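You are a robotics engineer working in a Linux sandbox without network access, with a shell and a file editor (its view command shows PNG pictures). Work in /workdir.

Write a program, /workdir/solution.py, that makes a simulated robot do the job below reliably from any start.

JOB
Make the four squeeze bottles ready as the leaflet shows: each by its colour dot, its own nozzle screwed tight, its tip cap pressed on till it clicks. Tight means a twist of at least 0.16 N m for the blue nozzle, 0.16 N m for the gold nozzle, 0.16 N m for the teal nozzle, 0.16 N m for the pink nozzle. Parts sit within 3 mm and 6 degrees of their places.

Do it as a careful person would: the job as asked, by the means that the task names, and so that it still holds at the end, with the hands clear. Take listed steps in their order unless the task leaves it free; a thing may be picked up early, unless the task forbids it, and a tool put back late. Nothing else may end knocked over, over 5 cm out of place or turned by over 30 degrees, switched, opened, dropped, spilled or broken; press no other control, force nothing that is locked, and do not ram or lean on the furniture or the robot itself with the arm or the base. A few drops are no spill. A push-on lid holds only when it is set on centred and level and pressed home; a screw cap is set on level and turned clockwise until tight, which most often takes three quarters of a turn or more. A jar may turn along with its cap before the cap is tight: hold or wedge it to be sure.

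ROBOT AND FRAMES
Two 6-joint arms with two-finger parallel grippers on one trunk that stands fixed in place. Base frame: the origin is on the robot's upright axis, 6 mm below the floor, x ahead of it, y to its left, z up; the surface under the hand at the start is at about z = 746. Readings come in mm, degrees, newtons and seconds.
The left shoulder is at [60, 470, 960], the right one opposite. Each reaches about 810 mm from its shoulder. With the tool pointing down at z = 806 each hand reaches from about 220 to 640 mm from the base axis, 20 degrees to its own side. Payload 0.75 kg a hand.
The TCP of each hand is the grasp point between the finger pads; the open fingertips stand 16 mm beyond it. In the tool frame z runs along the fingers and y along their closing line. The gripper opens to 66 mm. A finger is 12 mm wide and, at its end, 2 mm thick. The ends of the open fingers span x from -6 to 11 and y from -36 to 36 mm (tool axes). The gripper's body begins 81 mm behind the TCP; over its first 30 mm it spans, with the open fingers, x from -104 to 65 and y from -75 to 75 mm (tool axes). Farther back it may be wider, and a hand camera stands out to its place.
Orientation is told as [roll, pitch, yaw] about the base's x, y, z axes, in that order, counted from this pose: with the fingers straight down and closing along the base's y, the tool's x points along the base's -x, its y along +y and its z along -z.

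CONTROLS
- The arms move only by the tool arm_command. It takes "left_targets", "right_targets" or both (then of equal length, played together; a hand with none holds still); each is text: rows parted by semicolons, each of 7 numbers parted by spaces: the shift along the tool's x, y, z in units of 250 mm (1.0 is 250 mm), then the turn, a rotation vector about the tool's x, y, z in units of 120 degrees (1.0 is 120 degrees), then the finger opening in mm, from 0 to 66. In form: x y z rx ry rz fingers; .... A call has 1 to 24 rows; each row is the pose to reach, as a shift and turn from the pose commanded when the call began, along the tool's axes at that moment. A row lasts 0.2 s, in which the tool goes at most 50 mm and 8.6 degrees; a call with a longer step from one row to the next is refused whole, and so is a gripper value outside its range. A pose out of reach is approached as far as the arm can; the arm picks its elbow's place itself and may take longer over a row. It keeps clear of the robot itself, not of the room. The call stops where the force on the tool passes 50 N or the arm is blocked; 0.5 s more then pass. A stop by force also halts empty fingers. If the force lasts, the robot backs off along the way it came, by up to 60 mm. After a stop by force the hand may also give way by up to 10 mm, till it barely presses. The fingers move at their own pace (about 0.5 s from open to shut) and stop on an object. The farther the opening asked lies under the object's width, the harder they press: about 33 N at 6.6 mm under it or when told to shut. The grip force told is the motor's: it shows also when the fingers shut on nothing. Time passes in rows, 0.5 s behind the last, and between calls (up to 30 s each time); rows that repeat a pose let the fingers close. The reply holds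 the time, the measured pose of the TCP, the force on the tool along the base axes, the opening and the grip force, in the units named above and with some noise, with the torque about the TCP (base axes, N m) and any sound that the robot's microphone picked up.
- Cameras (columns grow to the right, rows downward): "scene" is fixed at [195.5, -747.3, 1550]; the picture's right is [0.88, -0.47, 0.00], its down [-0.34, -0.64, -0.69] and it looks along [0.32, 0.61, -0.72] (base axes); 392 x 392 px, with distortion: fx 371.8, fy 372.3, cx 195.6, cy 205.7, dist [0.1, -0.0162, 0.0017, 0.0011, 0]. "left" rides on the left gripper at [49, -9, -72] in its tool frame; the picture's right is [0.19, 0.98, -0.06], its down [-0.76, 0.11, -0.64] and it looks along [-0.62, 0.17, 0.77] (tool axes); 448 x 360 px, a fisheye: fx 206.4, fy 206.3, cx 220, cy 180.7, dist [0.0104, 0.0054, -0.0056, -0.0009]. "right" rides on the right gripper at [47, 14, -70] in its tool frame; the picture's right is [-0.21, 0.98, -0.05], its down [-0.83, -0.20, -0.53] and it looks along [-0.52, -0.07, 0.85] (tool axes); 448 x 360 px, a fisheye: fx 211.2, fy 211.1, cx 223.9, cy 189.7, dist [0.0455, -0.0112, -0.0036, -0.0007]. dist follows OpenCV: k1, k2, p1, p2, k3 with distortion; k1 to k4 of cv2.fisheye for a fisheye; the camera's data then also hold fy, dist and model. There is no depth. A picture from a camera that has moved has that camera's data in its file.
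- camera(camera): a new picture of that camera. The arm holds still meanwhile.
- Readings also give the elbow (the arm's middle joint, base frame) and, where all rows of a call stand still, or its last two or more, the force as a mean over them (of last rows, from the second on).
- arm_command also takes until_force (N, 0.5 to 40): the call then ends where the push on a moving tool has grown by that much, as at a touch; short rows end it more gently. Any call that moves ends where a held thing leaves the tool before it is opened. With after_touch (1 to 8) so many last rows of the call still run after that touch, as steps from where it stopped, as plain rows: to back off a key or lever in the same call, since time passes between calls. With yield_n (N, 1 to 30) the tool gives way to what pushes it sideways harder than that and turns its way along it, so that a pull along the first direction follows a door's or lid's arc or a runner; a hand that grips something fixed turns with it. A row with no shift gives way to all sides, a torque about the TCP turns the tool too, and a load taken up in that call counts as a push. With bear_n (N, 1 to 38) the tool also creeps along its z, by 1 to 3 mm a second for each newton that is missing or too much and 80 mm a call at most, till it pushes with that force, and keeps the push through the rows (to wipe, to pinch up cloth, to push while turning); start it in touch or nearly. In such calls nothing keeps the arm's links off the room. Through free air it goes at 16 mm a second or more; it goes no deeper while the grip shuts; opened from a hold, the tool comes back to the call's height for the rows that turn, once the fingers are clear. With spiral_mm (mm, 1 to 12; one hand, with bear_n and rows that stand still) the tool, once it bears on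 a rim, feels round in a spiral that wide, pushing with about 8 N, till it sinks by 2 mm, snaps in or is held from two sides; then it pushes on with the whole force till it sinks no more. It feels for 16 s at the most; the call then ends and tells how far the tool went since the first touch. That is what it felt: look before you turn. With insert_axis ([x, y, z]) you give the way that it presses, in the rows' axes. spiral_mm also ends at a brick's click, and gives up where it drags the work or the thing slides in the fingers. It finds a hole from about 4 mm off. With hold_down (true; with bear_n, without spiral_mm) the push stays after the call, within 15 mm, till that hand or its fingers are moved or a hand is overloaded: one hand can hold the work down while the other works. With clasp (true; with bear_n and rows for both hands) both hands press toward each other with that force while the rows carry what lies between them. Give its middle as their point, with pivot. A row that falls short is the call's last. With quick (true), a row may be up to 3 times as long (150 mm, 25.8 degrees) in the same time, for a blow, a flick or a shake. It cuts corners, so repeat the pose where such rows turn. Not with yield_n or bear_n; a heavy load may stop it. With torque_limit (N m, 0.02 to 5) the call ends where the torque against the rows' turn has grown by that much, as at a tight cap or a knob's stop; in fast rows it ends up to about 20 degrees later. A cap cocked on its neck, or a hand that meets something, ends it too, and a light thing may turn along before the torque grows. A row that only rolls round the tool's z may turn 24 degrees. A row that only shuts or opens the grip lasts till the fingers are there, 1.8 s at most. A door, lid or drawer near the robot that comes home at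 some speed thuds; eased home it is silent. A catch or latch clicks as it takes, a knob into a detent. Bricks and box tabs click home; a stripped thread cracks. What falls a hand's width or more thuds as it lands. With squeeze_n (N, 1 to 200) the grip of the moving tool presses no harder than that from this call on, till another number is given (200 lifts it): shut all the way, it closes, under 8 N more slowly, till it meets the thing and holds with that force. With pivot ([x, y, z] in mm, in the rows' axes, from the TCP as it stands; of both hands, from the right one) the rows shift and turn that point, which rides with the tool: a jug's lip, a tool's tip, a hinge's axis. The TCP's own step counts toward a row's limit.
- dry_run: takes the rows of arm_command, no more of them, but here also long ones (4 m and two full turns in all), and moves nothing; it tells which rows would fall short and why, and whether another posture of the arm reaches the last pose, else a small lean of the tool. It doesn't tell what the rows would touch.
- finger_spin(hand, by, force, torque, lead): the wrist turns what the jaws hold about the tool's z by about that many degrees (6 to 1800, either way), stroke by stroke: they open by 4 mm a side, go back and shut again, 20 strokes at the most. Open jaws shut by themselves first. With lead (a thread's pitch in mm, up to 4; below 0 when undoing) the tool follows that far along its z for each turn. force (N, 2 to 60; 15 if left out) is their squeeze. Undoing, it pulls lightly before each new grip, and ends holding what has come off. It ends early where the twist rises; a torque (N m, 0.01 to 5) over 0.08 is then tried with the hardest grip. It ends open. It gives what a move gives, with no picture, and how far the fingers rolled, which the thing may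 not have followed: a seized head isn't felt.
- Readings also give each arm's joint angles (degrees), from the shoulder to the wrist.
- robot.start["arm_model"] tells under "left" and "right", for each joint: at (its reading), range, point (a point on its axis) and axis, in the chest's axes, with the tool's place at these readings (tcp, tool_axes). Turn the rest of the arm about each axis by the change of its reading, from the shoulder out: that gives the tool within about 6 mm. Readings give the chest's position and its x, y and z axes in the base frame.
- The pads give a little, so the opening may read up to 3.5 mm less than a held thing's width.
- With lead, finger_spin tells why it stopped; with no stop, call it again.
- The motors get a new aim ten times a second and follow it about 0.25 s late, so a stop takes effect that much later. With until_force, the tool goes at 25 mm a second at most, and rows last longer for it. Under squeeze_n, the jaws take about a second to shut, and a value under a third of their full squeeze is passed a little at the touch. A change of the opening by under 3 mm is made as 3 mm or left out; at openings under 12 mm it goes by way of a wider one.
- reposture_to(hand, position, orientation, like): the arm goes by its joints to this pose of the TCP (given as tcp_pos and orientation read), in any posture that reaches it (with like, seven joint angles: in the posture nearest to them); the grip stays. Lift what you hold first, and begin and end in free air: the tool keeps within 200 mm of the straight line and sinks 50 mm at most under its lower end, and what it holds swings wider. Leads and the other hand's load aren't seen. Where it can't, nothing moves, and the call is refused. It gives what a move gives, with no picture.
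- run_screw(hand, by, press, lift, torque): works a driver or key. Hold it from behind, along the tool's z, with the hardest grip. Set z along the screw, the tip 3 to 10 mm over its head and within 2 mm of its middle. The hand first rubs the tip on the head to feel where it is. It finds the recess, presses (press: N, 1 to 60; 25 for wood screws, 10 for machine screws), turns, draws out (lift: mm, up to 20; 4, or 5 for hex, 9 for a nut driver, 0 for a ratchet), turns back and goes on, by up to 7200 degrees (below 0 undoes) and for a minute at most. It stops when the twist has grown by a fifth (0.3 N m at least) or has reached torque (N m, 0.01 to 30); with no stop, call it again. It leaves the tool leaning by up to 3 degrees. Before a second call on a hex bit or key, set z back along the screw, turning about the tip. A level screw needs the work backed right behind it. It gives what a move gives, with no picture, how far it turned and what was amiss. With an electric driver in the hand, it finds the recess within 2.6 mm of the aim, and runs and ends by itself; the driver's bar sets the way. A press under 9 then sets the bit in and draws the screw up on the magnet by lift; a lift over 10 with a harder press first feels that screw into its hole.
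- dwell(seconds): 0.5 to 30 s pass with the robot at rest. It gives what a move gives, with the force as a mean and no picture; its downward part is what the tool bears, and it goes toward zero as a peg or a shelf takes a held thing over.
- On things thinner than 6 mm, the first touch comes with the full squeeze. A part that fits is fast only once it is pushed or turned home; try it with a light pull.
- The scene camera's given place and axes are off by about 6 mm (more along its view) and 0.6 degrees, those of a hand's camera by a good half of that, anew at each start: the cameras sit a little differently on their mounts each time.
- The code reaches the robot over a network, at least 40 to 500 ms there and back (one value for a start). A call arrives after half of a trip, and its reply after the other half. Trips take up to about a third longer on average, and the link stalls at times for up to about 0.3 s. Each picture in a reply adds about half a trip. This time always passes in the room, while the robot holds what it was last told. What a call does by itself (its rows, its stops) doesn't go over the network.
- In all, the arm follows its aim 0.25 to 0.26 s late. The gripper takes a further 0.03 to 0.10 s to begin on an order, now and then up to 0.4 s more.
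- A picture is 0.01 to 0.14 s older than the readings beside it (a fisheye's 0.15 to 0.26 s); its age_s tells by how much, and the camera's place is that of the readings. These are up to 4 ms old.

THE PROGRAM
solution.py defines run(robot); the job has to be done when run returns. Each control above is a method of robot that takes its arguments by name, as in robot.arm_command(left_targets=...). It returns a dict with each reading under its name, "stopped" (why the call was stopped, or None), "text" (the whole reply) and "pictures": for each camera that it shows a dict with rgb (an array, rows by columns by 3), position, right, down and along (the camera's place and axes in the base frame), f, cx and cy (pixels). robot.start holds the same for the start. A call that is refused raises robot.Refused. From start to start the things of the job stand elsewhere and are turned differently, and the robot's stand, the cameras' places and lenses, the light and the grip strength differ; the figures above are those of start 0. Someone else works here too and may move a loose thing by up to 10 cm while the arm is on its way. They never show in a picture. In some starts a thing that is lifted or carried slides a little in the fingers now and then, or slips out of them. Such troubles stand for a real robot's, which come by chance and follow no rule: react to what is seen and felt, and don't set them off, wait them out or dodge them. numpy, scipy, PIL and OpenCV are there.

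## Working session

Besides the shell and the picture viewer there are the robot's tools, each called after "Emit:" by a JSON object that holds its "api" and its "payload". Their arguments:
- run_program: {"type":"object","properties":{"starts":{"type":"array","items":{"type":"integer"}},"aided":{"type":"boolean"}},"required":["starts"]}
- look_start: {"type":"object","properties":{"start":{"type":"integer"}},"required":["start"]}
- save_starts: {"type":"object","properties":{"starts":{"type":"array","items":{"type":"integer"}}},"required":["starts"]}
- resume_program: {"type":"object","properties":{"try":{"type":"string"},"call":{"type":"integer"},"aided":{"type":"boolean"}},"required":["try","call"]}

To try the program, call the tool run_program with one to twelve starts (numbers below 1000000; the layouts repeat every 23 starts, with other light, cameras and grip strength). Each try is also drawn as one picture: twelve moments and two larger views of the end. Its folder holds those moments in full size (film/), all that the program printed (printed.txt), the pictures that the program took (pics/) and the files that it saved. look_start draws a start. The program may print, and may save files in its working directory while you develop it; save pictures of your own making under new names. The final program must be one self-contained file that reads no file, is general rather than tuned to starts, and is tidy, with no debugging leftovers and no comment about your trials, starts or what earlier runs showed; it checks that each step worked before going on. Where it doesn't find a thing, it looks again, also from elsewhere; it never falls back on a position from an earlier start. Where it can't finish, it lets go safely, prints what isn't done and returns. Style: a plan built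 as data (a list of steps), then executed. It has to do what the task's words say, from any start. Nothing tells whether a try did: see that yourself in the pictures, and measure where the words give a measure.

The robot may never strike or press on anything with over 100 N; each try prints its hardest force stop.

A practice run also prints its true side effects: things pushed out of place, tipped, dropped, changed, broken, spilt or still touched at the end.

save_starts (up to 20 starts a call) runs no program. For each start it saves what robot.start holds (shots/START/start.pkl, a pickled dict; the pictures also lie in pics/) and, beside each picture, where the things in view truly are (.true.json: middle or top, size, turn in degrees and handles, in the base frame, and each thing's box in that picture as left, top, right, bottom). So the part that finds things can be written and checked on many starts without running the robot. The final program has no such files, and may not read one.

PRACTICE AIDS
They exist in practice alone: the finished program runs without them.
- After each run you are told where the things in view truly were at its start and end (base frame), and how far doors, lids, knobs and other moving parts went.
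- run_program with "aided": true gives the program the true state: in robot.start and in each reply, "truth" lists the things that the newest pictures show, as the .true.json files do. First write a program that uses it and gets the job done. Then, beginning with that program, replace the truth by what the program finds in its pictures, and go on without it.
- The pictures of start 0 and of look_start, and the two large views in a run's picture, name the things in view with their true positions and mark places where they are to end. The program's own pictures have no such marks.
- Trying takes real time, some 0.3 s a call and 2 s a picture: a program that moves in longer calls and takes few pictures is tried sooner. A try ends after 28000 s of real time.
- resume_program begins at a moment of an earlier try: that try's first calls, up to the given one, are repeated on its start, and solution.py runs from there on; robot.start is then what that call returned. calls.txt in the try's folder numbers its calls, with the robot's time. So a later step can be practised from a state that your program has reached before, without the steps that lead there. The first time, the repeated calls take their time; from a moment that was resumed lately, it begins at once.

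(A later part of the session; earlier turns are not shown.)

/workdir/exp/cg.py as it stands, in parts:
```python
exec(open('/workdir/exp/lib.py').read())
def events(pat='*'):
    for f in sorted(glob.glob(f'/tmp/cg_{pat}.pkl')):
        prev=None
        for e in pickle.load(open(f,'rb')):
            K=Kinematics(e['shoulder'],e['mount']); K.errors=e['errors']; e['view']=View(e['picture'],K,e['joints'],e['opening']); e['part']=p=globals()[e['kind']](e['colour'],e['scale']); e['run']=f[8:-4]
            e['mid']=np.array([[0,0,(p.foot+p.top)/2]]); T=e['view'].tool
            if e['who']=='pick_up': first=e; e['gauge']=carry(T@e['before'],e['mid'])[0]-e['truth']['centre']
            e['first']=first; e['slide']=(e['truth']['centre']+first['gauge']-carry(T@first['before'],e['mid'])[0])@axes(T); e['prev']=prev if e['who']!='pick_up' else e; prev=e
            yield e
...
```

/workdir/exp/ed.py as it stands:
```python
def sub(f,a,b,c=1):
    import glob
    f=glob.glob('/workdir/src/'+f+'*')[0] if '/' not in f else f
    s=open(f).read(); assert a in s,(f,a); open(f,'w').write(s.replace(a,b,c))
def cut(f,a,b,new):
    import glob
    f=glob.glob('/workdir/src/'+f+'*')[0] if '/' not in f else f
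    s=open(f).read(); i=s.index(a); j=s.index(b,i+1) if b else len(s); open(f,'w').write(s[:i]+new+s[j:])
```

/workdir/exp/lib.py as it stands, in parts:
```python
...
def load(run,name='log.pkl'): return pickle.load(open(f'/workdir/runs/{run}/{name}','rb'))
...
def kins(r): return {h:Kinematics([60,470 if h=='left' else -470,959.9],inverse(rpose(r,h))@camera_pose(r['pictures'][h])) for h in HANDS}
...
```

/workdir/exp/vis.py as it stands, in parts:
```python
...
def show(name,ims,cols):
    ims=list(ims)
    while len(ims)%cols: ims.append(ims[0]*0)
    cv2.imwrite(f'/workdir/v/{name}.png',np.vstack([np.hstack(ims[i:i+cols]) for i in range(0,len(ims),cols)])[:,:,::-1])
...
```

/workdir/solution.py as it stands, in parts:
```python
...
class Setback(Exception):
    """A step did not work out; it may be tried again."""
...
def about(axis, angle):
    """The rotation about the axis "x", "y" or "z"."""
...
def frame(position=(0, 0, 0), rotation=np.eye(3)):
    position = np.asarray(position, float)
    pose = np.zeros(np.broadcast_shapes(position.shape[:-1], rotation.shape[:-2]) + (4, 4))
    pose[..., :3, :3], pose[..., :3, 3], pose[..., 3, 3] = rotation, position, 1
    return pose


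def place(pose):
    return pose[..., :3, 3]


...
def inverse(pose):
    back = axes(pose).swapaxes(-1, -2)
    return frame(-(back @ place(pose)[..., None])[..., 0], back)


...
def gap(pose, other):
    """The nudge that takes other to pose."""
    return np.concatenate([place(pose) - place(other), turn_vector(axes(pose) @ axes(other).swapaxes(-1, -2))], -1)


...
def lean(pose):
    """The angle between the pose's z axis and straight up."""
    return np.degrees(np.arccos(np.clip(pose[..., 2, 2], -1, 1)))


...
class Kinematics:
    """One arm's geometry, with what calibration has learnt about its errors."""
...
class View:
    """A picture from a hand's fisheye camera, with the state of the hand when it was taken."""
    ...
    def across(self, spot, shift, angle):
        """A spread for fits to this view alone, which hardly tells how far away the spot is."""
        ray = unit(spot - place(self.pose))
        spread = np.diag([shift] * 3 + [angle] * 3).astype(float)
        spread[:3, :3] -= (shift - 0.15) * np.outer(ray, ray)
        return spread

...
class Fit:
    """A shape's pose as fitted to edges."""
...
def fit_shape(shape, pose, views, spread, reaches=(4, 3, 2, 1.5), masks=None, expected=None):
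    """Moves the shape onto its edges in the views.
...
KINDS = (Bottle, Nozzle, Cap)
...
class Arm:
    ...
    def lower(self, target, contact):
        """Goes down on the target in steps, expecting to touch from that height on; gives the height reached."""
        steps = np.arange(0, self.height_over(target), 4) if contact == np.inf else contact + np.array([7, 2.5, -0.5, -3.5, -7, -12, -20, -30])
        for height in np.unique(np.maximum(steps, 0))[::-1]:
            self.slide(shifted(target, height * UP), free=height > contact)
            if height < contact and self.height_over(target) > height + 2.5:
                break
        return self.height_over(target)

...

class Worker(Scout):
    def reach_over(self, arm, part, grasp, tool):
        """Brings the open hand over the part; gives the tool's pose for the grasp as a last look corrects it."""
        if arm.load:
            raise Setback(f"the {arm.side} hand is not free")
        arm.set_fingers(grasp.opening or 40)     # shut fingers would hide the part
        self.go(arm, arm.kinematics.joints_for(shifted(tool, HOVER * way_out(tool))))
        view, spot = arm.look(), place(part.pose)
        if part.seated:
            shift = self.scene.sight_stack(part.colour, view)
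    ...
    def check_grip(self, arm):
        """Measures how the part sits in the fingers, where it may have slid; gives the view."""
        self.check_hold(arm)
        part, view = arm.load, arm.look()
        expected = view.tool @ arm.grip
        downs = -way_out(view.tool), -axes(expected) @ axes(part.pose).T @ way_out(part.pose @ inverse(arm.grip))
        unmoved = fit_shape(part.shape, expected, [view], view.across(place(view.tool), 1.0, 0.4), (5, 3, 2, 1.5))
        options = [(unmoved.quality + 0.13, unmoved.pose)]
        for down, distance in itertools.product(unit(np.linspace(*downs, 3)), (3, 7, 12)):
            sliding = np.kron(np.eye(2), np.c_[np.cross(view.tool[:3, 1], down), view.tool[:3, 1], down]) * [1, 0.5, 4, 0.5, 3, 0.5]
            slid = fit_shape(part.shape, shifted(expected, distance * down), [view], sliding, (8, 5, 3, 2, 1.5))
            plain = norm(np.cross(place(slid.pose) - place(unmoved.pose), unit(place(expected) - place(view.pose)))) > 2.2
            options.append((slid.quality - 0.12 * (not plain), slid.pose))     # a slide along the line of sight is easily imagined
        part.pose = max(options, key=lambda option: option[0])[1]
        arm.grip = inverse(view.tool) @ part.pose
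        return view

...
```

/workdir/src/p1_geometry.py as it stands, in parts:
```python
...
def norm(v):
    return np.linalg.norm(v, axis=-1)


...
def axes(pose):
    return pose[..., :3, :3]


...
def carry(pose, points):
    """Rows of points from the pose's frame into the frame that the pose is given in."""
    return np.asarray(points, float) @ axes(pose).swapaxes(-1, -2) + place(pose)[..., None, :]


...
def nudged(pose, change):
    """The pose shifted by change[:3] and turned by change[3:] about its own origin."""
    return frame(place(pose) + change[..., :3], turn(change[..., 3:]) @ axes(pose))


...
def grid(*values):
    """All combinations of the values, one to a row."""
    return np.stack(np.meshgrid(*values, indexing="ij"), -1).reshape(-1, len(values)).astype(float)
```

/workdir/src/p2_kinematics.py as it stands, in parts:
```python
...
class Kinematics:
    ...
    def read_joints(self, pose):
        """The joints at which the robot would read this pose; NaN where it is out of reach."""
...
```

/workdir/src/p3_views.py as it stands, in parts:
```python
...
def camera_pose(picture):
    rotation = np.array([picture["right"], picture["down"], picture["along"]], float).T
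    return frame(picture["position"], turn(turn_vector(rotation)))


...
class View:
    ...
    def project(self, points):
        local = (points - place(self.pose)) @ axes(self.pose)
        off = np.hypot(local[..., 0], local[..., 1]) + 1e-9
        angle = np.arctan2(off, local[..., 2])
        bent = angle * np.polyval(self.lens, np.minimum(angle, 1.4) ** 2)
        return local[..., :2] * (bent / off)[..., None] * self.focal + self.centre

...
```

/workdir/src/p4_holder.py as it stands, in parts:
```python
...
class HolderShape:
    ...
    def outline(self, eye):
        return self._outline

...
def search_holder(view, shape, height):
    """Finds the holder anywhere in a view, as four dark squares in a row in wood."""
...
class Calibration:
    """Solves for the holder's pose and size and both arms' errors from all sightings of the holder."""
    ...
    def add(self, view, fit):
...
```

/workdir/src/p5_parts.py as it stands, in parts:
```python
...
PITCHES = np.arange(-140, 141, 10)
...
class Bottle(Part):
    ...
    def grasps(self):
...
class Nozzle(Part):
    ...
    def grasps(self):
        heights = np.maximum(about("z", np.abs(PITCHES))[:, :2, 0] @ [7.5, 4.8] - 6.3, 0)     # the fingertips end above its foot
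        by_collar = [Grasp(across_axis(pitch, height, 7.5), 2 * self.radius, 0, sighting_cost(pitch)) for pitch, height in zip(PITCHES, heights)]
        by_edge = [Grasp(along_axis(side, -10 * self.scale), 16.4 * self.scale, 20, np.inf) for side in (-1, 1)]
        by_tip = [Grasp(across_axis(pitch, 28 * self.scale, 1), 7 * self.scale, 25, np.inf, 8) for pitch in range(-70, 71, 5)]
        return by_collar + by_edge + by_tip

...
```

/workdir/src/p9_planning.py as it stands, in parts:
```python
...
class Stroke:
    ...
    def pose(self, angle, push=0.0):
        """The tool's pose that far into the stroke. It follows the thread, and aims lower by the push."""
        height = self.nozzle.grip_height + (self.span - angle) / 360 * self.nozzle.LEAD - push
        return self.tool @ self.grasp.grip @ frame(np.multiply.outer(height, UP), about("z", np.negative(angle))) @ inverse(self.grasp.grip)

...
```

```bash
cd /workdir/exp; cmp ../solution.py solution_069.py && echo "solution.py = tested build"; cat cg.py; cat > sw.py <<'E'
exec(open('/workdir/exp/lib.py').read())
import json
KIND={k.__name__:k for k in KINDS}
def events(pat='/tmp/cg_0*.pkl',half=None):
    for i,f in enumerate(sorted(glob.glob(pat))):
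        if half is not None and i%2!=half: continue
        for e in pickle.load(open(f,'rb')):
            K=Kinematics(e['shoulder'],e['mount']); K.errors=e['errors']
            e['view']=View(e['picture'],K,e['joints'],e['opening']); e['part']=KIND[e['kind']](e['colour'],e['scale']); e['run']=f[8:-4]; yield e
def swivels(p,view,expected,angles=(-75,-50,-25,25,50,75)):
    pivot=view.tool@frame([1.7,0,9])
    spread=view.across(place(view.tool),2.5,0.5); spread[3:,3:]+=12*np.outer(view.tool[:3,1],view.tool[:3,1])
    return [fit_shape(p.shape,g,[view],spread,(8,5,3,2,1.5)) for g in pivot@frame(rotation=about('y',angles))@inverse(pivot)@expected]
def unmoved(p,view,expected): return fit_shape(p.shape, expected, [view], view.across(place(view.tool), 1.0, 0.4), (5, 3, 2, 1.5))
def pic(run,call):
    T=[int(l.split()[0]) for l in open(f'/workdir/runs/{run}/calls.txt') if l.strip().endswith('camera')]
    f=sorted(glob.glob(f'/workdir/runs/{run}/pics/*.png'),key=lambda p:int(p.split('/')[-1].split('_')[0]))[-len(T):][T.index(call)]
    return dict(json.load(open(f[:-3]+'json')),rgb=cv2.imread(f)[:,:,::-1].copy())
E
cat > sw1.py <<'E'
exec(open('sw.py').read()); half=int(sys.argv[1]); out=[]
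for e in events(half=half):
    v,p=e['view'],e['part']; good=v.tool@e['after']; u=unmoved(p,v,good); s=max(swivels(p,v,v.tool@e['before']),key=lambda f:f.quality)
    t=e['truth']
    out.append((e['run'],e['n'],e['who'],e['kind'][0],e['colour'],u.quality,u.tried,s.quality,s.tried,gap(s.pose,good)[3:]@v.tool[:3,1],lean(good),t['tilt'] if t else np.nan,lean(s.pose)))
pickle.dump(out,open(f'/tmp/sw1_{half}.pkl','wb'))
E
time (for h in 0 1; do OMP_NUM_THREADS=1 timeout 540 python3 sw1.py $h & done; wait)
python3 - <<'E'
import pickle,numpy as np
np.set_printoptions(precision=2,suppress=True,linewidth=200)
O=sum((pickle.load(open(f'/tmp/sw1_{h}.pkl','rb')) for h in (0,1)),[])
for k in 'BNC':
    X=[o for o in O if o[3]==k]; P=[0,2,5,10,50,90,98,100]
    print(k,len(X),'q',np.percentile([o[5] for o in X],P),'gain',np.percentile([o[7]-o[5] for o in X],P),'lean err',np.nanpercentile([abs(o[10]-o[11]) for o in X],P))
    for o in sorted(X,key=lambda o:o[5]-o[7])[:9]: print('  ',*o[:5],np.array(o[5:]))
E
```

```text
solution.py = tested build
exec(open('/workdir/exp/lib.py').read())
def events(pat='*'):
    for f in sorted(glob.glob(f'/tmp/cg_{pat}.pkl')):
        prev=None
        for e in pickle.load(open(f,'rb')):
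            K=Kinematics(e['shoulder'],e['mount']); K.errors=e['errors']; e['view']=View(e['picture'],K,e['joints'],e['opening']); e['part']=p=globals()[e['kind']](e['colour'],e['scale']); e['run']=f[8:-4]
            e['mid']=np.array([[0,0,(p.foot+p.top)/2]]); T=e['view'].tool
            if e['who']=='pick_up': first=e; e['gauge']=carry(T@e['before'],e['mid'])[0]-e['truth']['centre']
            e['first']=first; e['slide']=(e['truth']['centre']+first['gauge']-carry(T@first['before'],e['mid'])[0])@axes(T); e['prev']=prev if e['who']!='pick_up' else e; prev=e
            yield e
if sys.argv[0].endswith('cg.py'):
  for e in events():
    d=gap(e['after'],e['before']); s=e['slide']-e['prev']['slide']
    if norm(d[:3])>2 or norm(s)>4.5: print(e['run'][9:],e['n'],e['who'][:4],e['kind'][0],'seen',d[[0,1,2,4]].round(1),'true',s.round(1),'down',(-UP@axes(e['view'].tool)).round(1),'lean %d/%d'%(lean(e['view'].tool@e['after']),e['truth']['tilt']))
B 325 q [0.36 0.38 0.4  0.47 0.64 0.72 0.77 0.82] gain [-0.61 -0.52 -0.47 -0.45 -0.33 -0.17 -0.01  0.13] lean err [0.01 0.08 0.16 0.25 0.96 4.63 6.64 6.82]
   068_start310 416 feel_way_in B teal [  0.36 117.     0.49 120.    -2.66   1.34   2.     3.78]
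   068_start303 501 feel_way_in B pink [ 0.36 78.    0.43 63.   -5.24  0.3   7.    5.07]
   068_start303 360 feel_way_in B pink [  0.37  82.     0.42  60.   -30.19   0.26   5.    30.01]
   068_start303 512 feel_way_in B pink [ 0.39 80.    0.43 63.   -5.15  0.46  7.    4.8 ]
   068_start303 292 feel_way_in B pink [ 0.42 81.    0.44 69.   -3.17  0.34  5.    3.22]
   068_start303 388 feel_way_in B pink [  0.39  82.     0.39  61.   -30.5    0.58   5.    29.9 ]
   068_start301 271 pick_up B teal [  0.36  82.     0.36  97.   -20.37  90.38  87.    71.08]
   068_start303 375 feel_way_in B pink [  0.41  82.     0.4   61.   -30.34   0.44   5.    29.88]
   068_start303 414 feel_way_in B pink [ 0.39 80.    0.37 65.   -3.    0.27  6.    2.98]
N 298 q [0.49 0.55 0.58 0.63 0.73 0.85 0.88 0.91] gain [-0.65 -0.54 -0.44 -0.28 -0.01  0.01  0.07  0.18] lean err [ 0.    0.03  0.06  0.13  0.5   2.46  4.91 35.05]
   043_start9 613 feel_way_in N pink [ 0.55 83.    0.73 83.    2.65  3.17  1.    0.51]
   068_start308 1687 put_down N gold [ 0.69 54.    0.84 49.    5.06 89.7  96.   94.76]
   068_start306 1546 pick_up N blue [ 0.73 74.    0.84 76.    1.68 89.83 90.   91.52]
   068_start307 596 pick_up N teal [ 0.63 80.    0.74 78.    7.02 89.87 90.   96.89]
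   043_start22 1594 put_down N pink [  0.49  62.     0.56  46.    30.1   89.95 125.   120.04]
   068_start311 1404 feel_way_in N teal [ 0.56 81.    0.62 80.    2.71  0.39  3.    3.11]
   043_start22 1535 put_down N pink [ 0.79 54.    0.85 51.    4.16 90.2  92.   94.28]
   068_start308 1683 pick_up N gold [ 0.76 53.    0.83 52.   -0.3  89.63 91.   89.33]
   068_start306 1554 feel_way_in N blue [ 0.79 75.    0.85 77.    1.18  0.77  1.    1.65]
C 42 q [0.58 0.6  0.62 0.65 0.76 0.82 0.83 0.84] gain [-0.24 -0.21 -0.2  -0.07  0.01  0.08  0.1   0.12] lean err [0.03 0.05 0.06 0.06 0.23 0.72 1.31 1.75]
   068_start303 2610 feel_way_in C pink [ 0.64 22.    0.76 22.   -2.81  0.14  0.    2.89]
   068_start303 2604 pick_up C pink [  0.66  22.     0.76  21.   -10.78   0.24   0.    10.99]
   068_start302 2552 feel_way_in C pink [ 0.73 24.    0.82 24.    3.49  0.09  0.    3.56]
   043_start14 2126 feel_way_in C blue [ 0.74 22.    0.82 22.    2.05  0.06  0.    2.11]
   043_start7 1692 feel_way_in C pink [ 0.7  21.    0.78 22.    3.84  0.21  0.    3.63]
   068_start309 2172 put_down C pink [ 0.6  18.    0.68 18.   10.59  0.35  0.   10.35]
   068_start301 2077 feel_way_in C teal [ 0.62 24.    0.69 23.    4.02  0.4   0.    4.37]
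   068_start300 1737 feel_way_in C pink [ 0.65 20.    0.69 20.   13.32  0.5   0.   12.83]
   043_start12 2220 feel_way_in C gold [ 0.69 22.    0.73 24.    2.36  0.26  1.    2.28]
real	0m24.356s
user	0m45.978s
sys	0m0.440s
```

```bash
cd /workdir/exp; cat > sw2.py <<'E'
exec(open('sw.py').read())
st=pickle.load(open('/workdir/shots/403/start.pkl','rb')); K=kins(st)['right']; p=Nozzle('blue',1.0); ims=[]
for n in (987,995,1010,1023,1034,1270,1278):
    P=pic('069_start403',n); q=K.read_joints(camera_pose(P)@inverse(K.camera_mount)); v=View(P,K,q,28.5)
    if n in (987,1270):
        g=min(p.grasps[:len(PITCHES)],key=lambda g:abs(lean(v.tool@g.grip)-90)+50*((v.tool@g.grip)[:3,2]@v.pose[:3,1]<0)); print('pitch',PITCHES[[x is g for x in p.grasps].index(True)])
    ex=v.tool@g.grip; u=unmoved(p,v,ex); S=swivels(p,v,ex)
    print(n,'unmoved %.2f'%u.quality,['%.2f@%d'%(s.quality,gap(s.pose,ex)[3:]@v.tool[:3,1]) for s in S])
    s=max(S,key=lambda s:s.quality); print('   ',place(inverse(v.tool)@s.pose),place(g.grip)); im=cv2.resize(v.raw,None,fx=3,fy=3)
    for pose,c in((ex,(255,0,0)),(s.pose,(0,255,0))):
        for x in v.project(carry(pose,p.shape.outline(carry(inverse(pose),[place(v.pose)])[0])[0])): cv2.circle(im,tuple(int(a) for a in 3*x+1),1,c,-1)
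    ims.append(im[350:750,430:766])
show('sw2',ims,4)
E
ls ../shots | tr '\n' ' '
cat > sw3.py <<'E'
exec(open('sw.py').read()); half=int(sys.argv[1]); out=[]; rng=np.random.default_rng(half)
for e in events(half=half):
    v,p=e['view'],e['part']; good=v.tool@e['after']; pivot=v.tool@frame([1.7,0,9])
    for a in (12,20,35,50,70):
        ex=pivot@frame(rng.normal(0,1,3)*[1,0,1],about('y',a*rng.choice([-1,1])))@inverse(pivot)@good
        u=unmoved(p,v,ex); s=max(swivels(p,v,ex),key=lambda f:f.quality)
        out.append((e['kind'][0],a,u.quality,s.quality,norm(gap(s.pose,good)[3:]),norm(gap(s.pose,good)[:3])))
pickle.dump(out,open(f'/tmp/sw3_{half}.pkl','wb'))
E
for h in 0 1; do OMP_NUM_THREADS=1 timeout 540 python3 sw3.py $h & done; wait
python3 - <<'E'
import pickle,numpy as np
np.set_printoptions(precision=2,suppress=True,linewidth=200)
O=sum((pickle.load(open(f'/tmp/sw3_{h}.pkl','rb')) for h in (0,1)),[])
for k in 'BNC':
  for a in (12,20,35,50,70):
    X=np.array([o[2:] for o in O if o[0]==k and o[1]==a]); P=[2,10,50,90,98]; acc=X[:,1]>X[:,0]+0.13
    print(k,a,'u',np.percentile(X[:,0],P),'gain',np.percentile(X[:,1]-X[:,0],P),'acc %.2f'%acc.mean(),'ang',np.percentile(X[acc,2],[50,90,98]),'pos',np.percentile(X[acc,3],[50,90,98]))
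E
```

```text
0 1 10 11 12 13 14 15 16 17 18 19 2 20 21 22 23 24 25 26 27 28 29 3 30 31 32 33 34 35 36 37 38 39 4 5 6 7 8 9 B 12 u [0.13 0.17 0.29 0.4  0.45] gain [-0.22 -0.1   0.09  0.32  0.43] acc 0.38 ang [ 3.94 14.05 20.18] pos [ 4.57  9.04 12.56]
B 20 u [0.07 0.1  0.22 0.32 0.38] gain [0.05 0.19 0.37 0.51 0.58] acc 0.94 ang [0.86 4.91 8.39] pos [1.23 3.99 6.26]
B 35 u [0.06 0.08 0.14 0.24 0.31] gain [0.09 0.18 0.32 0.53 0.6 ] acc 0.97 ang [ 3.94 12.87 24.73] pos [ 3.77  7.57 18.67]
B 50 u [0.04 0.07 0.13 0.22 0.3 ] gain [0.22 0.32 0.48 0.58 0.65] acc 1.00 ang [  0.57   3.05 119.37] pos [ 0.67  2.08 97.67]
B 70 u [0.02 0.04 0.12 0.21 0.26] gain [0.22 0.29 0.47 0.6  0.65] acc 1.00 ang [ 1.08  6.22 60.09] pos [ 1.51  4.52 26.44]
N 12 u [0.21 0.27 0.38 0.62 0.78] gain [-0.06  0.11  0.3   0.46  0.58] acc 0.88 ang [ 0.66  5.34 45.45] pos [0.78 1.79 3.02]
N 20 u [0.12 0.18 0.3  0.45 0.68] gain [0.12 0.25 0.4  0.57 0.67] acc 0.98 ang [ 0.73  4.74 25.12] pos [0.68 1.56 2.26]
N 35 u [0.06 0.1  0.21 0.37 0.59] gain [0.17 0.31 0.49 0.68 0.77] acc 0.98 ang [ 0.65  5.46 22.31] pos [0.64 1.61 2.67]
N 50 u [0.03 0.06 0.16 0.32 0.61] gain [0.14 0.37 0.54 0.71 0.79] acc 0.99 ang [ 0.68  4.59 21.53] pos [0.61 1.54 2.7 ]
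N 70 u [0.02 0.06 0.13 0.28 0.59] gain [0.22 0.4  0.58 0.71 0.79] acc 0.99 ang [ 0.7   4.34 13.9 ] pos [0.7  1.64 2.28]
C 12 u [0.41 0.49 0.62 0.67 0.69] gain [0.01 0.09 0.17 0.32 0.37] acc 0.74 ang [ 1.72  4.12 18.75] pos [0.56 1.62 2.33]
C 20 u [0.32 0.44 0.53 0.61 0.65] gain [0.06 0.16 0.26 0.36 0.49] acc 0.95 ang [2.02 4.85 7.85] pos [0.56 1.68 2.33]
C 35 u [0.18 0.28 0.43 0.53 0.57] gain [0.15 0.27 0.36 0.49 0.63] acc 0.98 ang [ 1.76  6.37 15.04] pos [0.54 1.63 1.91]
C 50 u [0.06 0.18 0.31 0.52 0.58] gain [0.16 0.26 0.42 0.64 0.74] acc 1.00 ang [ 2.14  6.5  13.05] pos [0.6  1.46 1.66]
C 70 u [0.   0.16 0.27 0.41 0.46] gain [0.25 0.33 0.47 0.64 0.72] acc 0.98 ang [ 2.42  7.42 13.29] pos [0.73 1.82 2.18]
```

Emit:
{"api": "save_starts", "payload": {"starts": [403]}}

```text
shots/403: start.pkl, pics/000_scene.true.json, pics/000_right.true.json, pics/000_left.true.json
```

```bash
cd /workdir/exp; python3 sw2.py
```

```text
pitch 70
987 unmoved 0.10 ['0.07@-90', '0.04@-56', '0.06@-30', '0.06@23', '0.12@63', '0.30@83']
    [-6.31 -3.35  1.95] [2.43 0.   8.77]
995 unmoved 0.20 ['0.13@-75', '0.08@-55', '0.13@-26', '0.18@16', '0.09@41', '0.34@119']
    [-4.71 -3.8   2.91] [2.43 0.   8.77]
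1010 unmoved 0.23 ['0.12@-74', '0.08@-50', '0.23@8', '0.18@17', '0.05@48', '0.08@60']
    [ 0.47 -3.56  6.82] [2.43 0.   8.77]
1023 unmoved 0.21 ['0.13@-73', '0.12@-60', '0.23@-6', '0.17@17', '0.07@58', '0.06@60']
    [ 1.44 -2.01  7.87] [2.43 0.   8.77]
1034 unmoved 0.22 ['0.12@-72', '0.09@-56', '0.24@-13', '0.17@25', '0.07@61', '0.07@74']
    [-0.11 -0.99  7.09] [2.43 0.   8.77]
pitch 50
1270 unmoved 0.34 ['0.23@-70', '0.22@-60', '0.21@-19', '0.35@30', '0.28@40', '0.36@38']
    [ 3.69 -2.51  7.38] [3.38 0.   9.91]
1278 unmoved 0.35 ['0.29@-72', '0.23@-54', '0.40@-4', '0.43@21', '0.34@36', '0.38@35']
    [ 6.23 -2.58 10.19] [3.38 0.   9.91]
```

View /workdir/v/sw2.png

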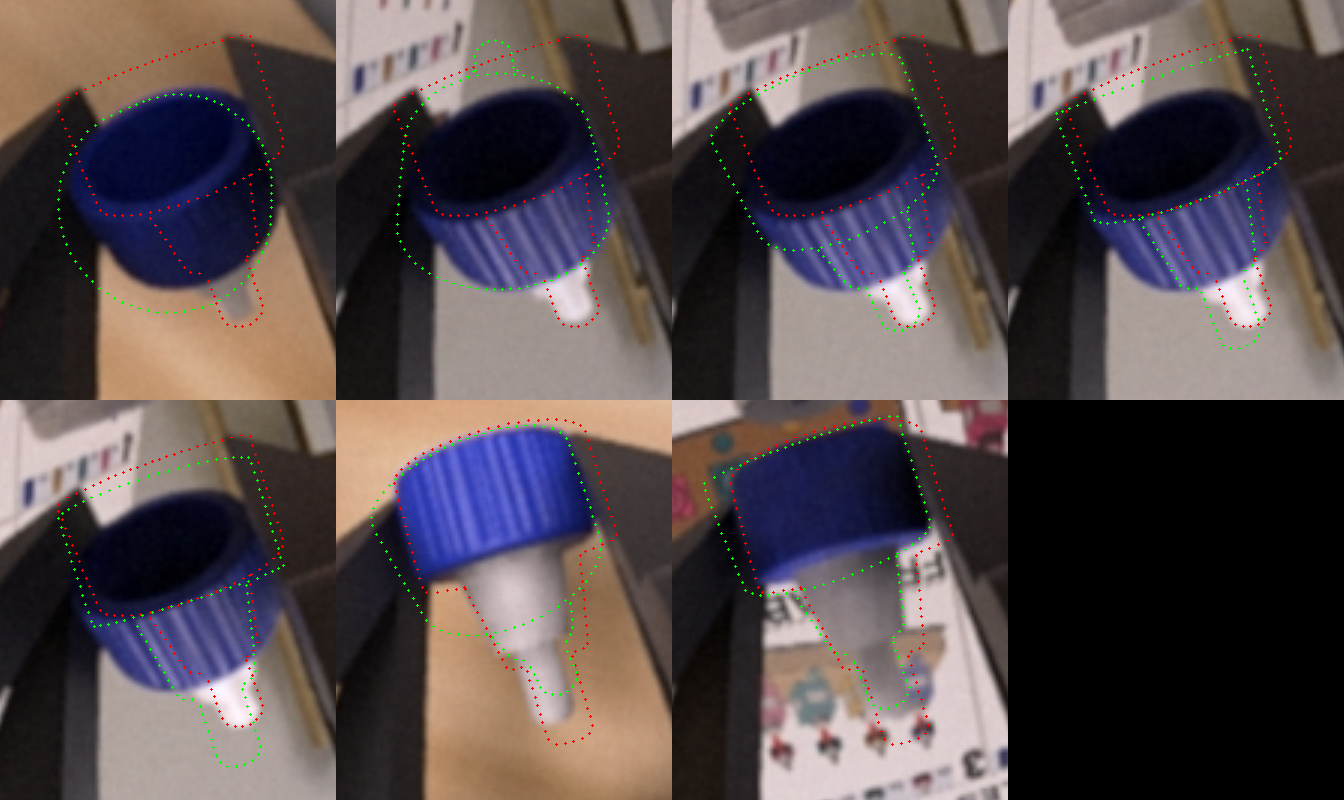

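```bash
cd /workdir/exp; cat > sw_cal.py <<'E'
exec(open('sw.py').read())
st=pickle.load(open('/workdir/shots/403/start.pkl','rb')); K=kins(st); C=Calibration(list(K.values()))
F=sorted(glob.glob('/workdir/runs/069_start403/pics/*.png'),key=lambda p:int(p.split('/')[-1].split('_')[0]))[3:53]
for f in F:
    h=f.split('_')[-1][:-4]; P=dict(json.load(open(f[:-3]+'json')),rgb=cv2.imread(f)[:,:,::-1].copy())
    v=View(P,K[h],K[h].read_joints(camera_pose(P)@inverse(K[h].camera_mount)),66); fit=search_holder(v,C.shape,C.table+C.shape.height)
    if fit: C.add(v,fit)
print(len(C.sightings),C.shape.scale,K['right'].errors[22:]); pickle.dump((C.shape.scale,K['right'].errors),open('/tmp/cal403.pkl','wb'))
E
python3 sw_cal.py; sed -i "s/p=Nozzle('blue',1.0)/sc,K.errors=pickle.load(open('\/tmp\/cal403.pkl','rb')); p=Nozzle('blue',sc)/" sw2.py; python3 sw2.py
```

```text
22 0.9585071018463451 [ 1.02  2.67 -4.77  0.29  0.17 -0.07]
pitch 70
987 unmoved 0.09 ['0.05@-89', '0.05@-55', '0.69@25', '0.11@6', '0.02@53', '0.21@77']
    [-6.9  -0.77  2.51] [2.43 0.   8.77]
995 unmoved 0.16 ['0.07@-68', '0.12@-50', '0.15@-15', '0.22@17', '0.15@37', '0.17@73']
    [ 2.62 -0.6   8.54] [2.43 0.   8.77]
1010 unmoved 0.16 ['0.08@-68', '0.12@-51', '0.24@-9', '0.22@17', '0.19@13', '0.17@76']
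    [-0.75 -1.12  6.7 ] [2.43 0.   8.77]
1023 unmoved 0.16 ['0.10@-71', '0.12@-55', '0.20@-17', '0.19@16', '0.13@40', '0.17@74']
    [ 1.9  -1.12  8.41] [2.43 0.   8.77]
1034 unmoved 0.17 ['0.10@-71', '0.13@-54', '0.15@-25', '0.21@16', '0.12@37', '0.17@74']
    [ 2.89 -0.55  8.72] [2.43 0.   8.77]
pitch 50
1270 unmoved 0.61 ['0.15@-77', '0.30@-61', '0.58@0', '0.29@29', '0.23@61', '0.30@32']
    [ 2.58 -0.24 10.22] [3.38 0.   9.91]
1278 unmoved 0.66 ['0.18@-74', '0.18@-50', '0.65@-1', '0.34@26', '0.34@29', '0.30@35']
    [ 2.58 -0.3  10.22] [3.38 0.   9.91]
```

View /workdir/v/sw2.png

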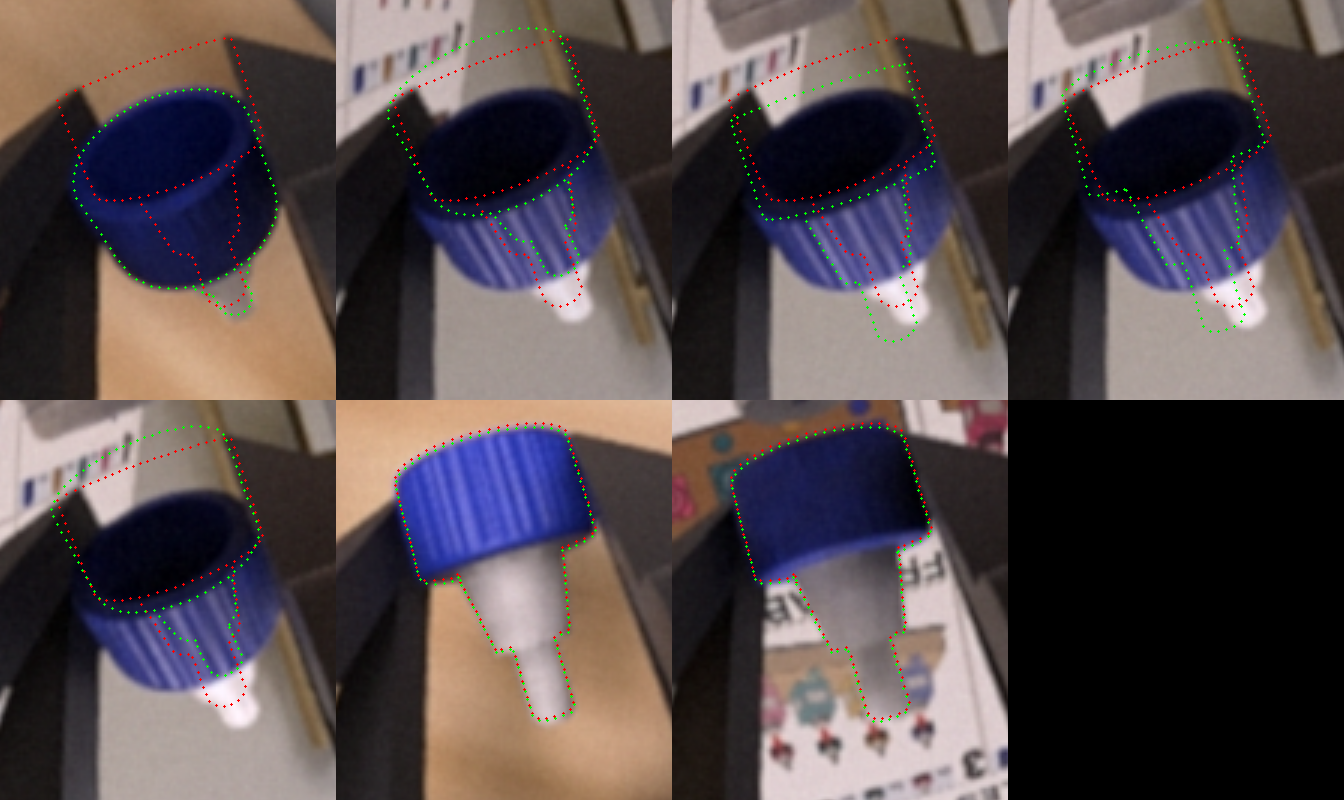

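```bash
cd /workdir/exp; cat >> sw.py <<'E'
def wide(part,view,expected):
    changes = grid(range(-12, 13, 6), [0], range(-12, 13, 6), [0], range(-60, 61, 20), [0])
    ways = np.kron(np.eye(2), axes(view.tool))
    return max((fit_shape(part.shape, guess, [view], ways * [3, 0.5, 3, 0.5, 10, 0.5], (8, 5, 3, 2, 1.5)) for guess in nudged(expected, changes @ ways.T)), key=lambda fit: fit.quality)
E
cat > sw4.py <<'E'
exec(open('sw.py').read()); half=int(sys.argv[1]); out=[]
for e in events(half=half):
    v,p=e['view'],e['part']; good=v.tool@e['after']; u=unmoved(p,v,good)
    if u.quality>0.6: continue
    t0=time.time(); s=wide(p,v,v.tool@e['before']); t=e['truth']
    out.append((e['run'],e['n'],e['who'],e['kind'][0],e['colour'],u.quality,u.tried,s.quality,s.tried,gap(s.pose,good)[3:]@v.tool[:3,1],norm(gap(s.pose,good)[:3]),lean(good),t['tilt'] if t else np.nan,lean(s.pose),time.time()-t0))
pickle.dump(out,open(f'/tmp/sw4_{half}.pkl','wb'))
E
for h in 0 1; do OMP_NUM_THREADS=1 timeout 540 python3 sw4.py $h & done; wait
python3 - <<'E'
import pickle,numpy as np
np.set_printoptions(precision=2,suppress=True,linewidth=200)
O=sum((pickle.load(open(f'/tmp/sw4_{h}.pkl','rb')) for h in (0,1)),[])
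for k in 'BNC':
    X=[o for o in O if o[3]==k]; P=[0,2,5,10,50,90,98,100]
    print(k,len(X),'gain',np.percentile([o[7]-o[5] for o in X],P))
    for o in sorted(X,key=lambda o:o[5]-o[7])[:14]: print('  ',*o[:5],np.array(o[5:]))
E
sed -i 's/S=swivels(p,v,ex)/S=[wide(p,v,ex)]/' sw2.py; python3 sw2.py
```

```text
B 102 gain [-0.01  0.    0.    0.01  0.09  0.21  0.36  0.38]
   068_start303 360 feel_way_in B pink [ 0.37 82.    0.74 69.   -5.12  4.68  0.26  5.    5.03  1.41]
   068_start303 403 feel_way_in B pink [ 0.4  82.    0.77 66.   -6.4   5.64  0.18  7.    6.53  1.38]
   068_start303 414 feel_way_in B pink [ 0.39 80.    0.75 66.   -6.22  5.57  0.27  6.    6.32  1.4 ]
   068_start303 349 feel_way_in B pink [ 0.4  82.    0.7  67.   -5.23  4.63  0.27  5.    5.09  1.39]
   068_start303 314 feel_way_in B pink [ 0.36 82.    0.61 69.   -4.81  4.2   0.32  5.    5.06  1.37]
   068_start303 388 feel_way_in B pink [ 0.39 82.    0.64 69.   -7.38  5.9   0.58  5.    6.95  1.39]
   068_start303 427 feel_way_in B pink [ 0.38 80.    0.62 70.   -8.76  6.86  0.25  7.    8.86  1.43]
   068_start303 501 feel_way_in B pink [ 0.36 78.    0.59 67.   -8.45  7.02  0.3   7.    8.32  1.42]
   068_start303 453 feel_way_in B pink [ 0.37 80.    0.6  70.   -9.09  7.77  0.65  6.    8.58  1.42]
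   068_start303 336 feel_way_in B pink [ 0.38 82.    0.6  69.   -6.25  5.47  0.4   5.    6.5   1.41]
   068_start303 464 feel_way_in B pink [ 0.39 78.    0.6  70.   -8.95  7.42  0.3   7.    9.22  1.38]
   068_start303 488 feel_way_in B pink [ 0.41 78.    0.61 67.   -9.16  7.66  0.23  7.    9.07  1.41]
   068_start303 512 feel_way_in B pink [ 0.39 80.    0.6  67.   -9.26  8.23  0.46  7.    8.9   1.41]
   068_start303 475 feel_way_in B pink [ 0.41 81.    0.61 68.   -8.97  7.72  0.29  7.    8.97  1.39]
N 24 gain [0.01 0.01 0.02 0.02 0.07 0.23 0.31 0.33]
   043_start22 1588 pick_up N pink [  0.56  61.     0.89  40.    34.94   4.56  78.68 113.   113.09   1.21]
   043_start22 1594 put_down N pink [  0.49  62.     0.79  40.    41.19   3.23  89.95 125.   131.14   1.22]
   043_start4 1472 pick_up N gold [ 0.58 62.    0.81 55.   13.49  3.15 89.94 91.   76.72  1.35]
   043_start12 1863 feel_way_in N pink [ 0.54 76.    0.75 78.    2.48  4.65  3.24  0.    0.77  1.21]
   043_start9 613 feel_way_in N pink [ 0.55 83.    0.74 84.    2.35  4.64  3.17  1.    0.82  1.29]
   043_start7 1251 pick_up N gold [ 0.54 74.    0.65 71.    2.86  4.31 89.31 90.   92.32  1.23]
   068_start306 1284 pick_up N gold [ 0.55 67.    0.66 67.   -0.24  2.21 89.37 90.   89.17  1.24]
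   068_start311 740 feel_way_in N gold [ 0.58 69.    0.67 69.    0.55  1.76  0.2   2.    0.53  1.27]
   043_start17 754 pick_up N pink [ 0.58 79.    0.68 80.   -1.17  1.26 89.79 90.   88.61  1.25]
   068_start311 1404 feel_way_in N teal [ 0.56 81.    0.65 80.    2.01  1.13  0.39  3.    2.41  1.34]
   043_start9 1073 feel_way_in N teal [ 0.6  79.    0.68 80.   -4.11  5.26  0.74  0.    4.83  1.27]
   068_start311 1394 pick_up N teal [ 0.53 78.    0.6  77.    0.34  1.64 90.03 90.   90.37  1.33]
   043_start4 625 feel_way_in N pink [ 0.54 64.    0.6  63.   -0.58  2.01  0.31  0.    0.6   1.37]
   068_start304 1008 pick_up N gold [ 0.57 78.    0.63 79.    1.48  4.36 89.64 90.   91.11  1.26]
C 1 gain [0.23 0.23 0.23 0.23 0.23 0.23 0.23 0.23]
   068_start311 1904 feel_way_in C gold [ 0.58 21.    0.8  22.   -4.23  0.18  0.23  0.    4.17  0.76]
pitch 70
987 unmoved 0.09 ['0.83@23']
    [-5.68 -0.44  1.12] [2.43 0.   8.77]
995 unmoved 0.16 ['0.86@23']
    [-5.5  -0.36  0.83] [2.43 0.   8.77]
1010 unmoved 0.16 ['0.88@22']
    [-5.54 -0.37  0.73] [2.43 0.   8.77]
1023 unmoved 0.16 ['0.85@20']
    [-5.39 -0.35  0.43] [2.43 0.   8.77]
1034 unmoved 0.17 ['0.86@20']
    [-5.39 -0.38  0.41] [2.43 0.   8.77]
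pitch 50
1270 unmoved 0.61 ['0.63@0']
    [ 3.09 -0.04  9.32] [3.38 0.   9.91]
1278 unmoved 0.66 ['0.68@0']
    [ 2.91 -0.13  9.61] [3.38 0.   9.91]
```

```bash
cd /workdir/exp; python3 - <<'E'
import pickle,numpy as np
np.set_printoptions(precision=2,suppress=True,linewidth=200)
O=sum((pickle.load(open(f'/tmp/sw4_{h}.pkl','rb')) for h in (0,1)),[])
X=[o for o in O if o[3]=='B']
for o in sorted([o for o in X if not(o[0]=='068_start303' and o[4]=='pink')],key=lambda o:o[5]-o[7])[:10]: print('  ',*o[:5],np.array(o[5:]))
print()
for o in sorted([o for o in X if (o[0]=='068_start303' and o[4]=='pink')],key=lambda o:o[1])[:7]: print('  ',*o[:5],np.array(o[5:]))
E
grep -n -E "Setback|pick_up|set_in_place|put_down" ../runs/068_start303/trace.txt | head -12 | cut -c1-220
cat > sw5.py <<'E'
exec(open('sw.py').read()); ims=[]
for run,n in [('043_start4',1472),('043_start22',1588),('068_start303',292),('068_start303',360),('068_start311',1904),('043_start12',1863)]:
    e=[e for e in events(f'/tmp/cg_{run}.pkl') if e['n']==n][0]; v,p=e['view'],e['part']; s=wide(p,v,v.tool@e['before']); im=cv2.resize(v.raw,None,fx=2,fy=2)
    for pose,c in((v.tool@e['after'],(255,0,0)),(s.pose,(0,255,0))):
        for x in v.project(carry(pose,p.shape.outline(carry(inverse(pose),[place(v.pose)])[0])[0])): cv2.circle(im,tuple(int(a) for a in 2*x+.5),1,c,-1)
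    ims.append(im[100:540,230:678])
show('sw5',ims,3)
E
python3 sw5.py
```

```text
   043_start7 268 put_down B pink [  0.49 106.     0.68 111.     0.94   2.96   0.29   1.     1.18   1.39]
   068_start301 271 pick_up B teal [ 0.36 82.    0.54 81.   -2.77  2.41 90.38 87.   87.8   1.41]
   043_start14 688 put_down B gold [  0.57 110.     0.75 106.    -3.7    3.12   1.03   5.     5.04   1.47]
   068_start309 560 pick_up B teal [  0.45 113.     0.62 114.     1.37   3.5    0.59   0.     1.14   1.48]
   043_start0 461 put_down B gold [  0.51 124.     0.68 125.    -0.56   3.02   0.54   1.     0.33   1.66]
   068_start310 416 feel_way_in B teal [  0.36 117.     0.52 119.     0.54   4.02   1.34   2.     0.59   1.45]
   068_start304 634 feel_way_in B pink [  0.56 114.     0.72 115.     1.1    2.4    0.3    0.     0.98   1.43]
   068_start309 568 feel_way_in B teal [  0.47 113.     0.64 114.     1.16   2.8    0.46   2.     1.41   1.5 ]
   068_start304 478 feel_way_in B teal [  0.52 128.     0.66 133.    -2.07   2.54   0.58   1.     1.55   1.45]
   068_start304 628 pick_up B pink [  0.56 114.     0.69 115.     0.67   2.53   0.25   0.     0.55   1.42]

   068_start303 256 pick_up B pink [ 0.55 82.    0.61 81.    0.19  0.22  1.04  0.    1.22  1.38]
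   068_start303 264 feel_way_in B pink [ 0.45 82.    0.62 78.   -2.43  2.43  1.07  2.    1.67  1.37]
   068_start303 281 feel_way_in B pink [ 0.49 82.    0.55 81.   -1.04  4.31  0.26  3.    1.04  1.35]
   068_start303 292 feel_way_in B pink [ 0.42 81.    0.6  70.   -5.71  4.85  0.34  5.    5.64  1.36]
   068_start303 303 feel_way_in B pink [ 0.38 81.    0.57 70.   -5.59  4.57  0.45  5.    6.04  1.36]
   068_start303 314 feel_way_in B pink [ 0.36 82.    0.61 69.   -4.81  4.2   0.32  5.    5.06  1.37]
   068_start303 325 feel_way_in B pink [ 0.38 81.    0.57 70.   -6.53  6.07  0.19  5.    6.65  1.36]
4:[239 333s] pick_up L pink bottle pitch-45/w22 [634 544 847] t45
18:[256 351s] set_in_place L [634  62 849] t43
355:Setback: the pink bottle does not go in
370:[601 724s] put_down L [387 226 836] t47
388:[639 778s] pick_up L pink bottle pitch45/w22 [380 223 839] t45
402:[658 796s] set_in_place L [630  59 849] t45
425:[716 855s] pick_up L teal bottle pitch40/w39 [442 443 816] t40
439:[732 872s] set_in_place L [619 120 817] t41
462:[792 935s] pick_up L gold bottle pitch20/w39 [544 396 817] t20
476:[809 951s] set_in_place L [600 180 818] t20
499:[867 1014s] pick_up L blue bottle pitch0/w39 [445 603 815] t0
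513:[884 1030s] set_in_place L [580 245 817] t0
```

View /workdir/v/sw5.png

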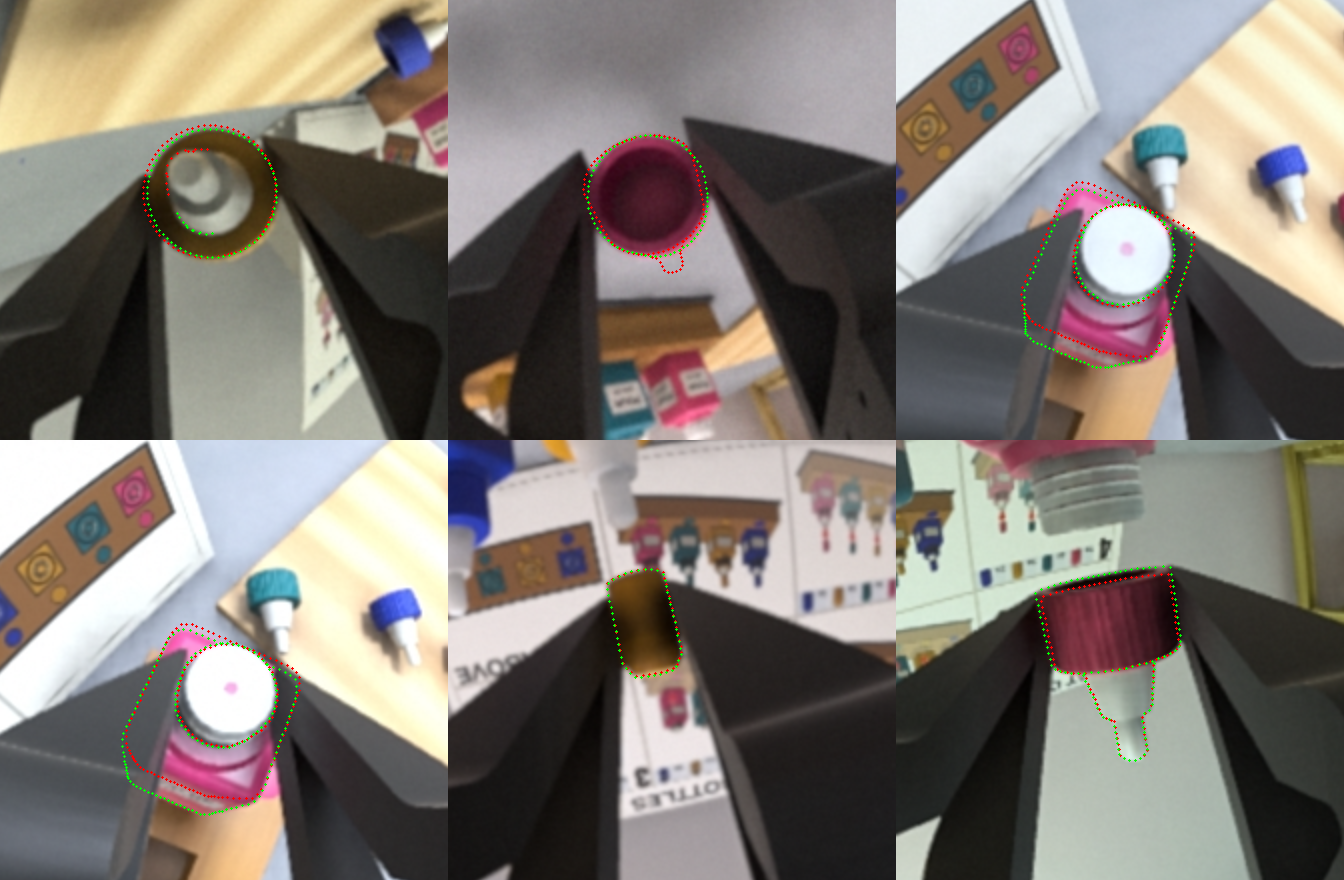

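```bash
cd /workdir/exp; python3 - <<'E'
exec(open('ed.py').read())
sub('pa','''class Worker(Scout):
''','''def search_between_pads(part, view, expected):
    """The best fit of a held part, however it has slid and swivelled between the fingers."""
    ways = np.kron(np.eye(2), axes(view.tool))
    changes = grid(range(-12, 13, 6), [0], range(-12, 13, 6), [0], range(-60, 61, 20), [0])
    return max((fit_shape(part.shape, guess, [view], ways * [3, 0.5, 3, 0.5, 10, 0.5], (8, 5, 3, 2, 1.5))
                for guess in nudged(expected, changes @ ways.T)), key=lambda fit: fit.quality)


class Worker(Scout):
''')
sub('pa','''where it may have slid; gives the view''','''where it may have slid or swivelled; gives the view''')
sub('pa','''        part.pose = max(options, key=lambda option: option[0])[1]
''','''        if max(merit for merit, _ in options) < 0.7:
            swivelled = search_between_pads(part, view, expected)
            options.append((swivelled.quality - 0.14, swivelled.pose))
        part.pose = max(options, key=lambda option: option[0])[1]
''')
sub('p6','''gives the height reached."""
''','''gives the height reached."""
        if norm(gap(target, self.pose)[3:]) > 15:
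            raise Setback(f"the {self.side} hand would have to turn too far on its way down")
''')
E
cat > sw6.py <<'E'
exec(open('sw.py').read()); half=int(sys.argv[1])
from types import SimpleNamespace as NS
W=Worker.__new__(Worker); n=0
for e in events(half=half):
    v,p=e['view'],e['part']; T=v.tool; mid=np.array([[0,0,(p.foot+p.top)/2]]); n+=1
    if e['who']=='pick_up': gauge=carry(T@e['before'],mid)[0]-e['truth']['centre']; last=T@e['before']
    res=[]
    for on in (0,1):
        keep=search_between_pads
        if not on: search_between_pads=lambda *a:Fit(None,None,0,0)
        p.pose=last; a=NS(load=p,grip=e['before'],opening=e['opening'],look=lambda:v); W.check_grip(a); res.append(a.grip); search_between_pads=keep
    last=T@e['after']
    if norm(gap(*res))>0.01: print(e['run'],e['n'],e['who'][:4],e['kind'][0],*[(carry(T@g,mid)[0]-gauge-e['truth']['centre']).round(1) for g in res],'lean',*[round(lean(T@g)) for g in res],e['truth']['tilt'])
print(n,'events')
E
for h in 0 1; do OMP_NUM_THREADS=1 timeout 540 python3 sw6.py $h & done; wait; grep -c "pocket is not" ../runs/0{50,55,56,68}_*/printed.txt | grep -v ":0"
```

```text
043_start4 554 pick N [-0.3  0.8  1. ] [-3.6  5.3 -3.1] lean 90 110 112
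329 events
043_start22 1529 pick N [ 2.6 -1.7 -1.7] [ 3.  -1.8 -2.8] lean 91 96 92
043_start22 1588 pick N [1.3 1.1 2.1] [ 2.4  6.6 -3.2] lean 90 113 113
043_start22 1594 put_ N [ 4.5  0.8 -0.2] [ 3.2  4.8 -5.7] lean 90 131 125
068_start303 349 feel B [-6.1 -4.5 -1.5] [-7.2 -0.7 -1.6] lean 0 5 5
068_start303 360 feel B [-6.2 -4.6 -2.1] [-7.2 -0.7 -1.9] lean 0 5 5
068_start303 403 feel B [-5.6 -5.2 -2.6] [-7.  -0.7 -2.5] lean 0 7 7
068_start303 414 feel B [-5.7 -5.4 -2.2] [-6.8 -0.9 -2.2] lean 0 6 6
336 events
../runs/050_start102/printed.txt:1
../runs/050_start99/printed.txt:1
../runs/056_start233/printed.txt:1
../runs/068_start308/printed.txt:1
```

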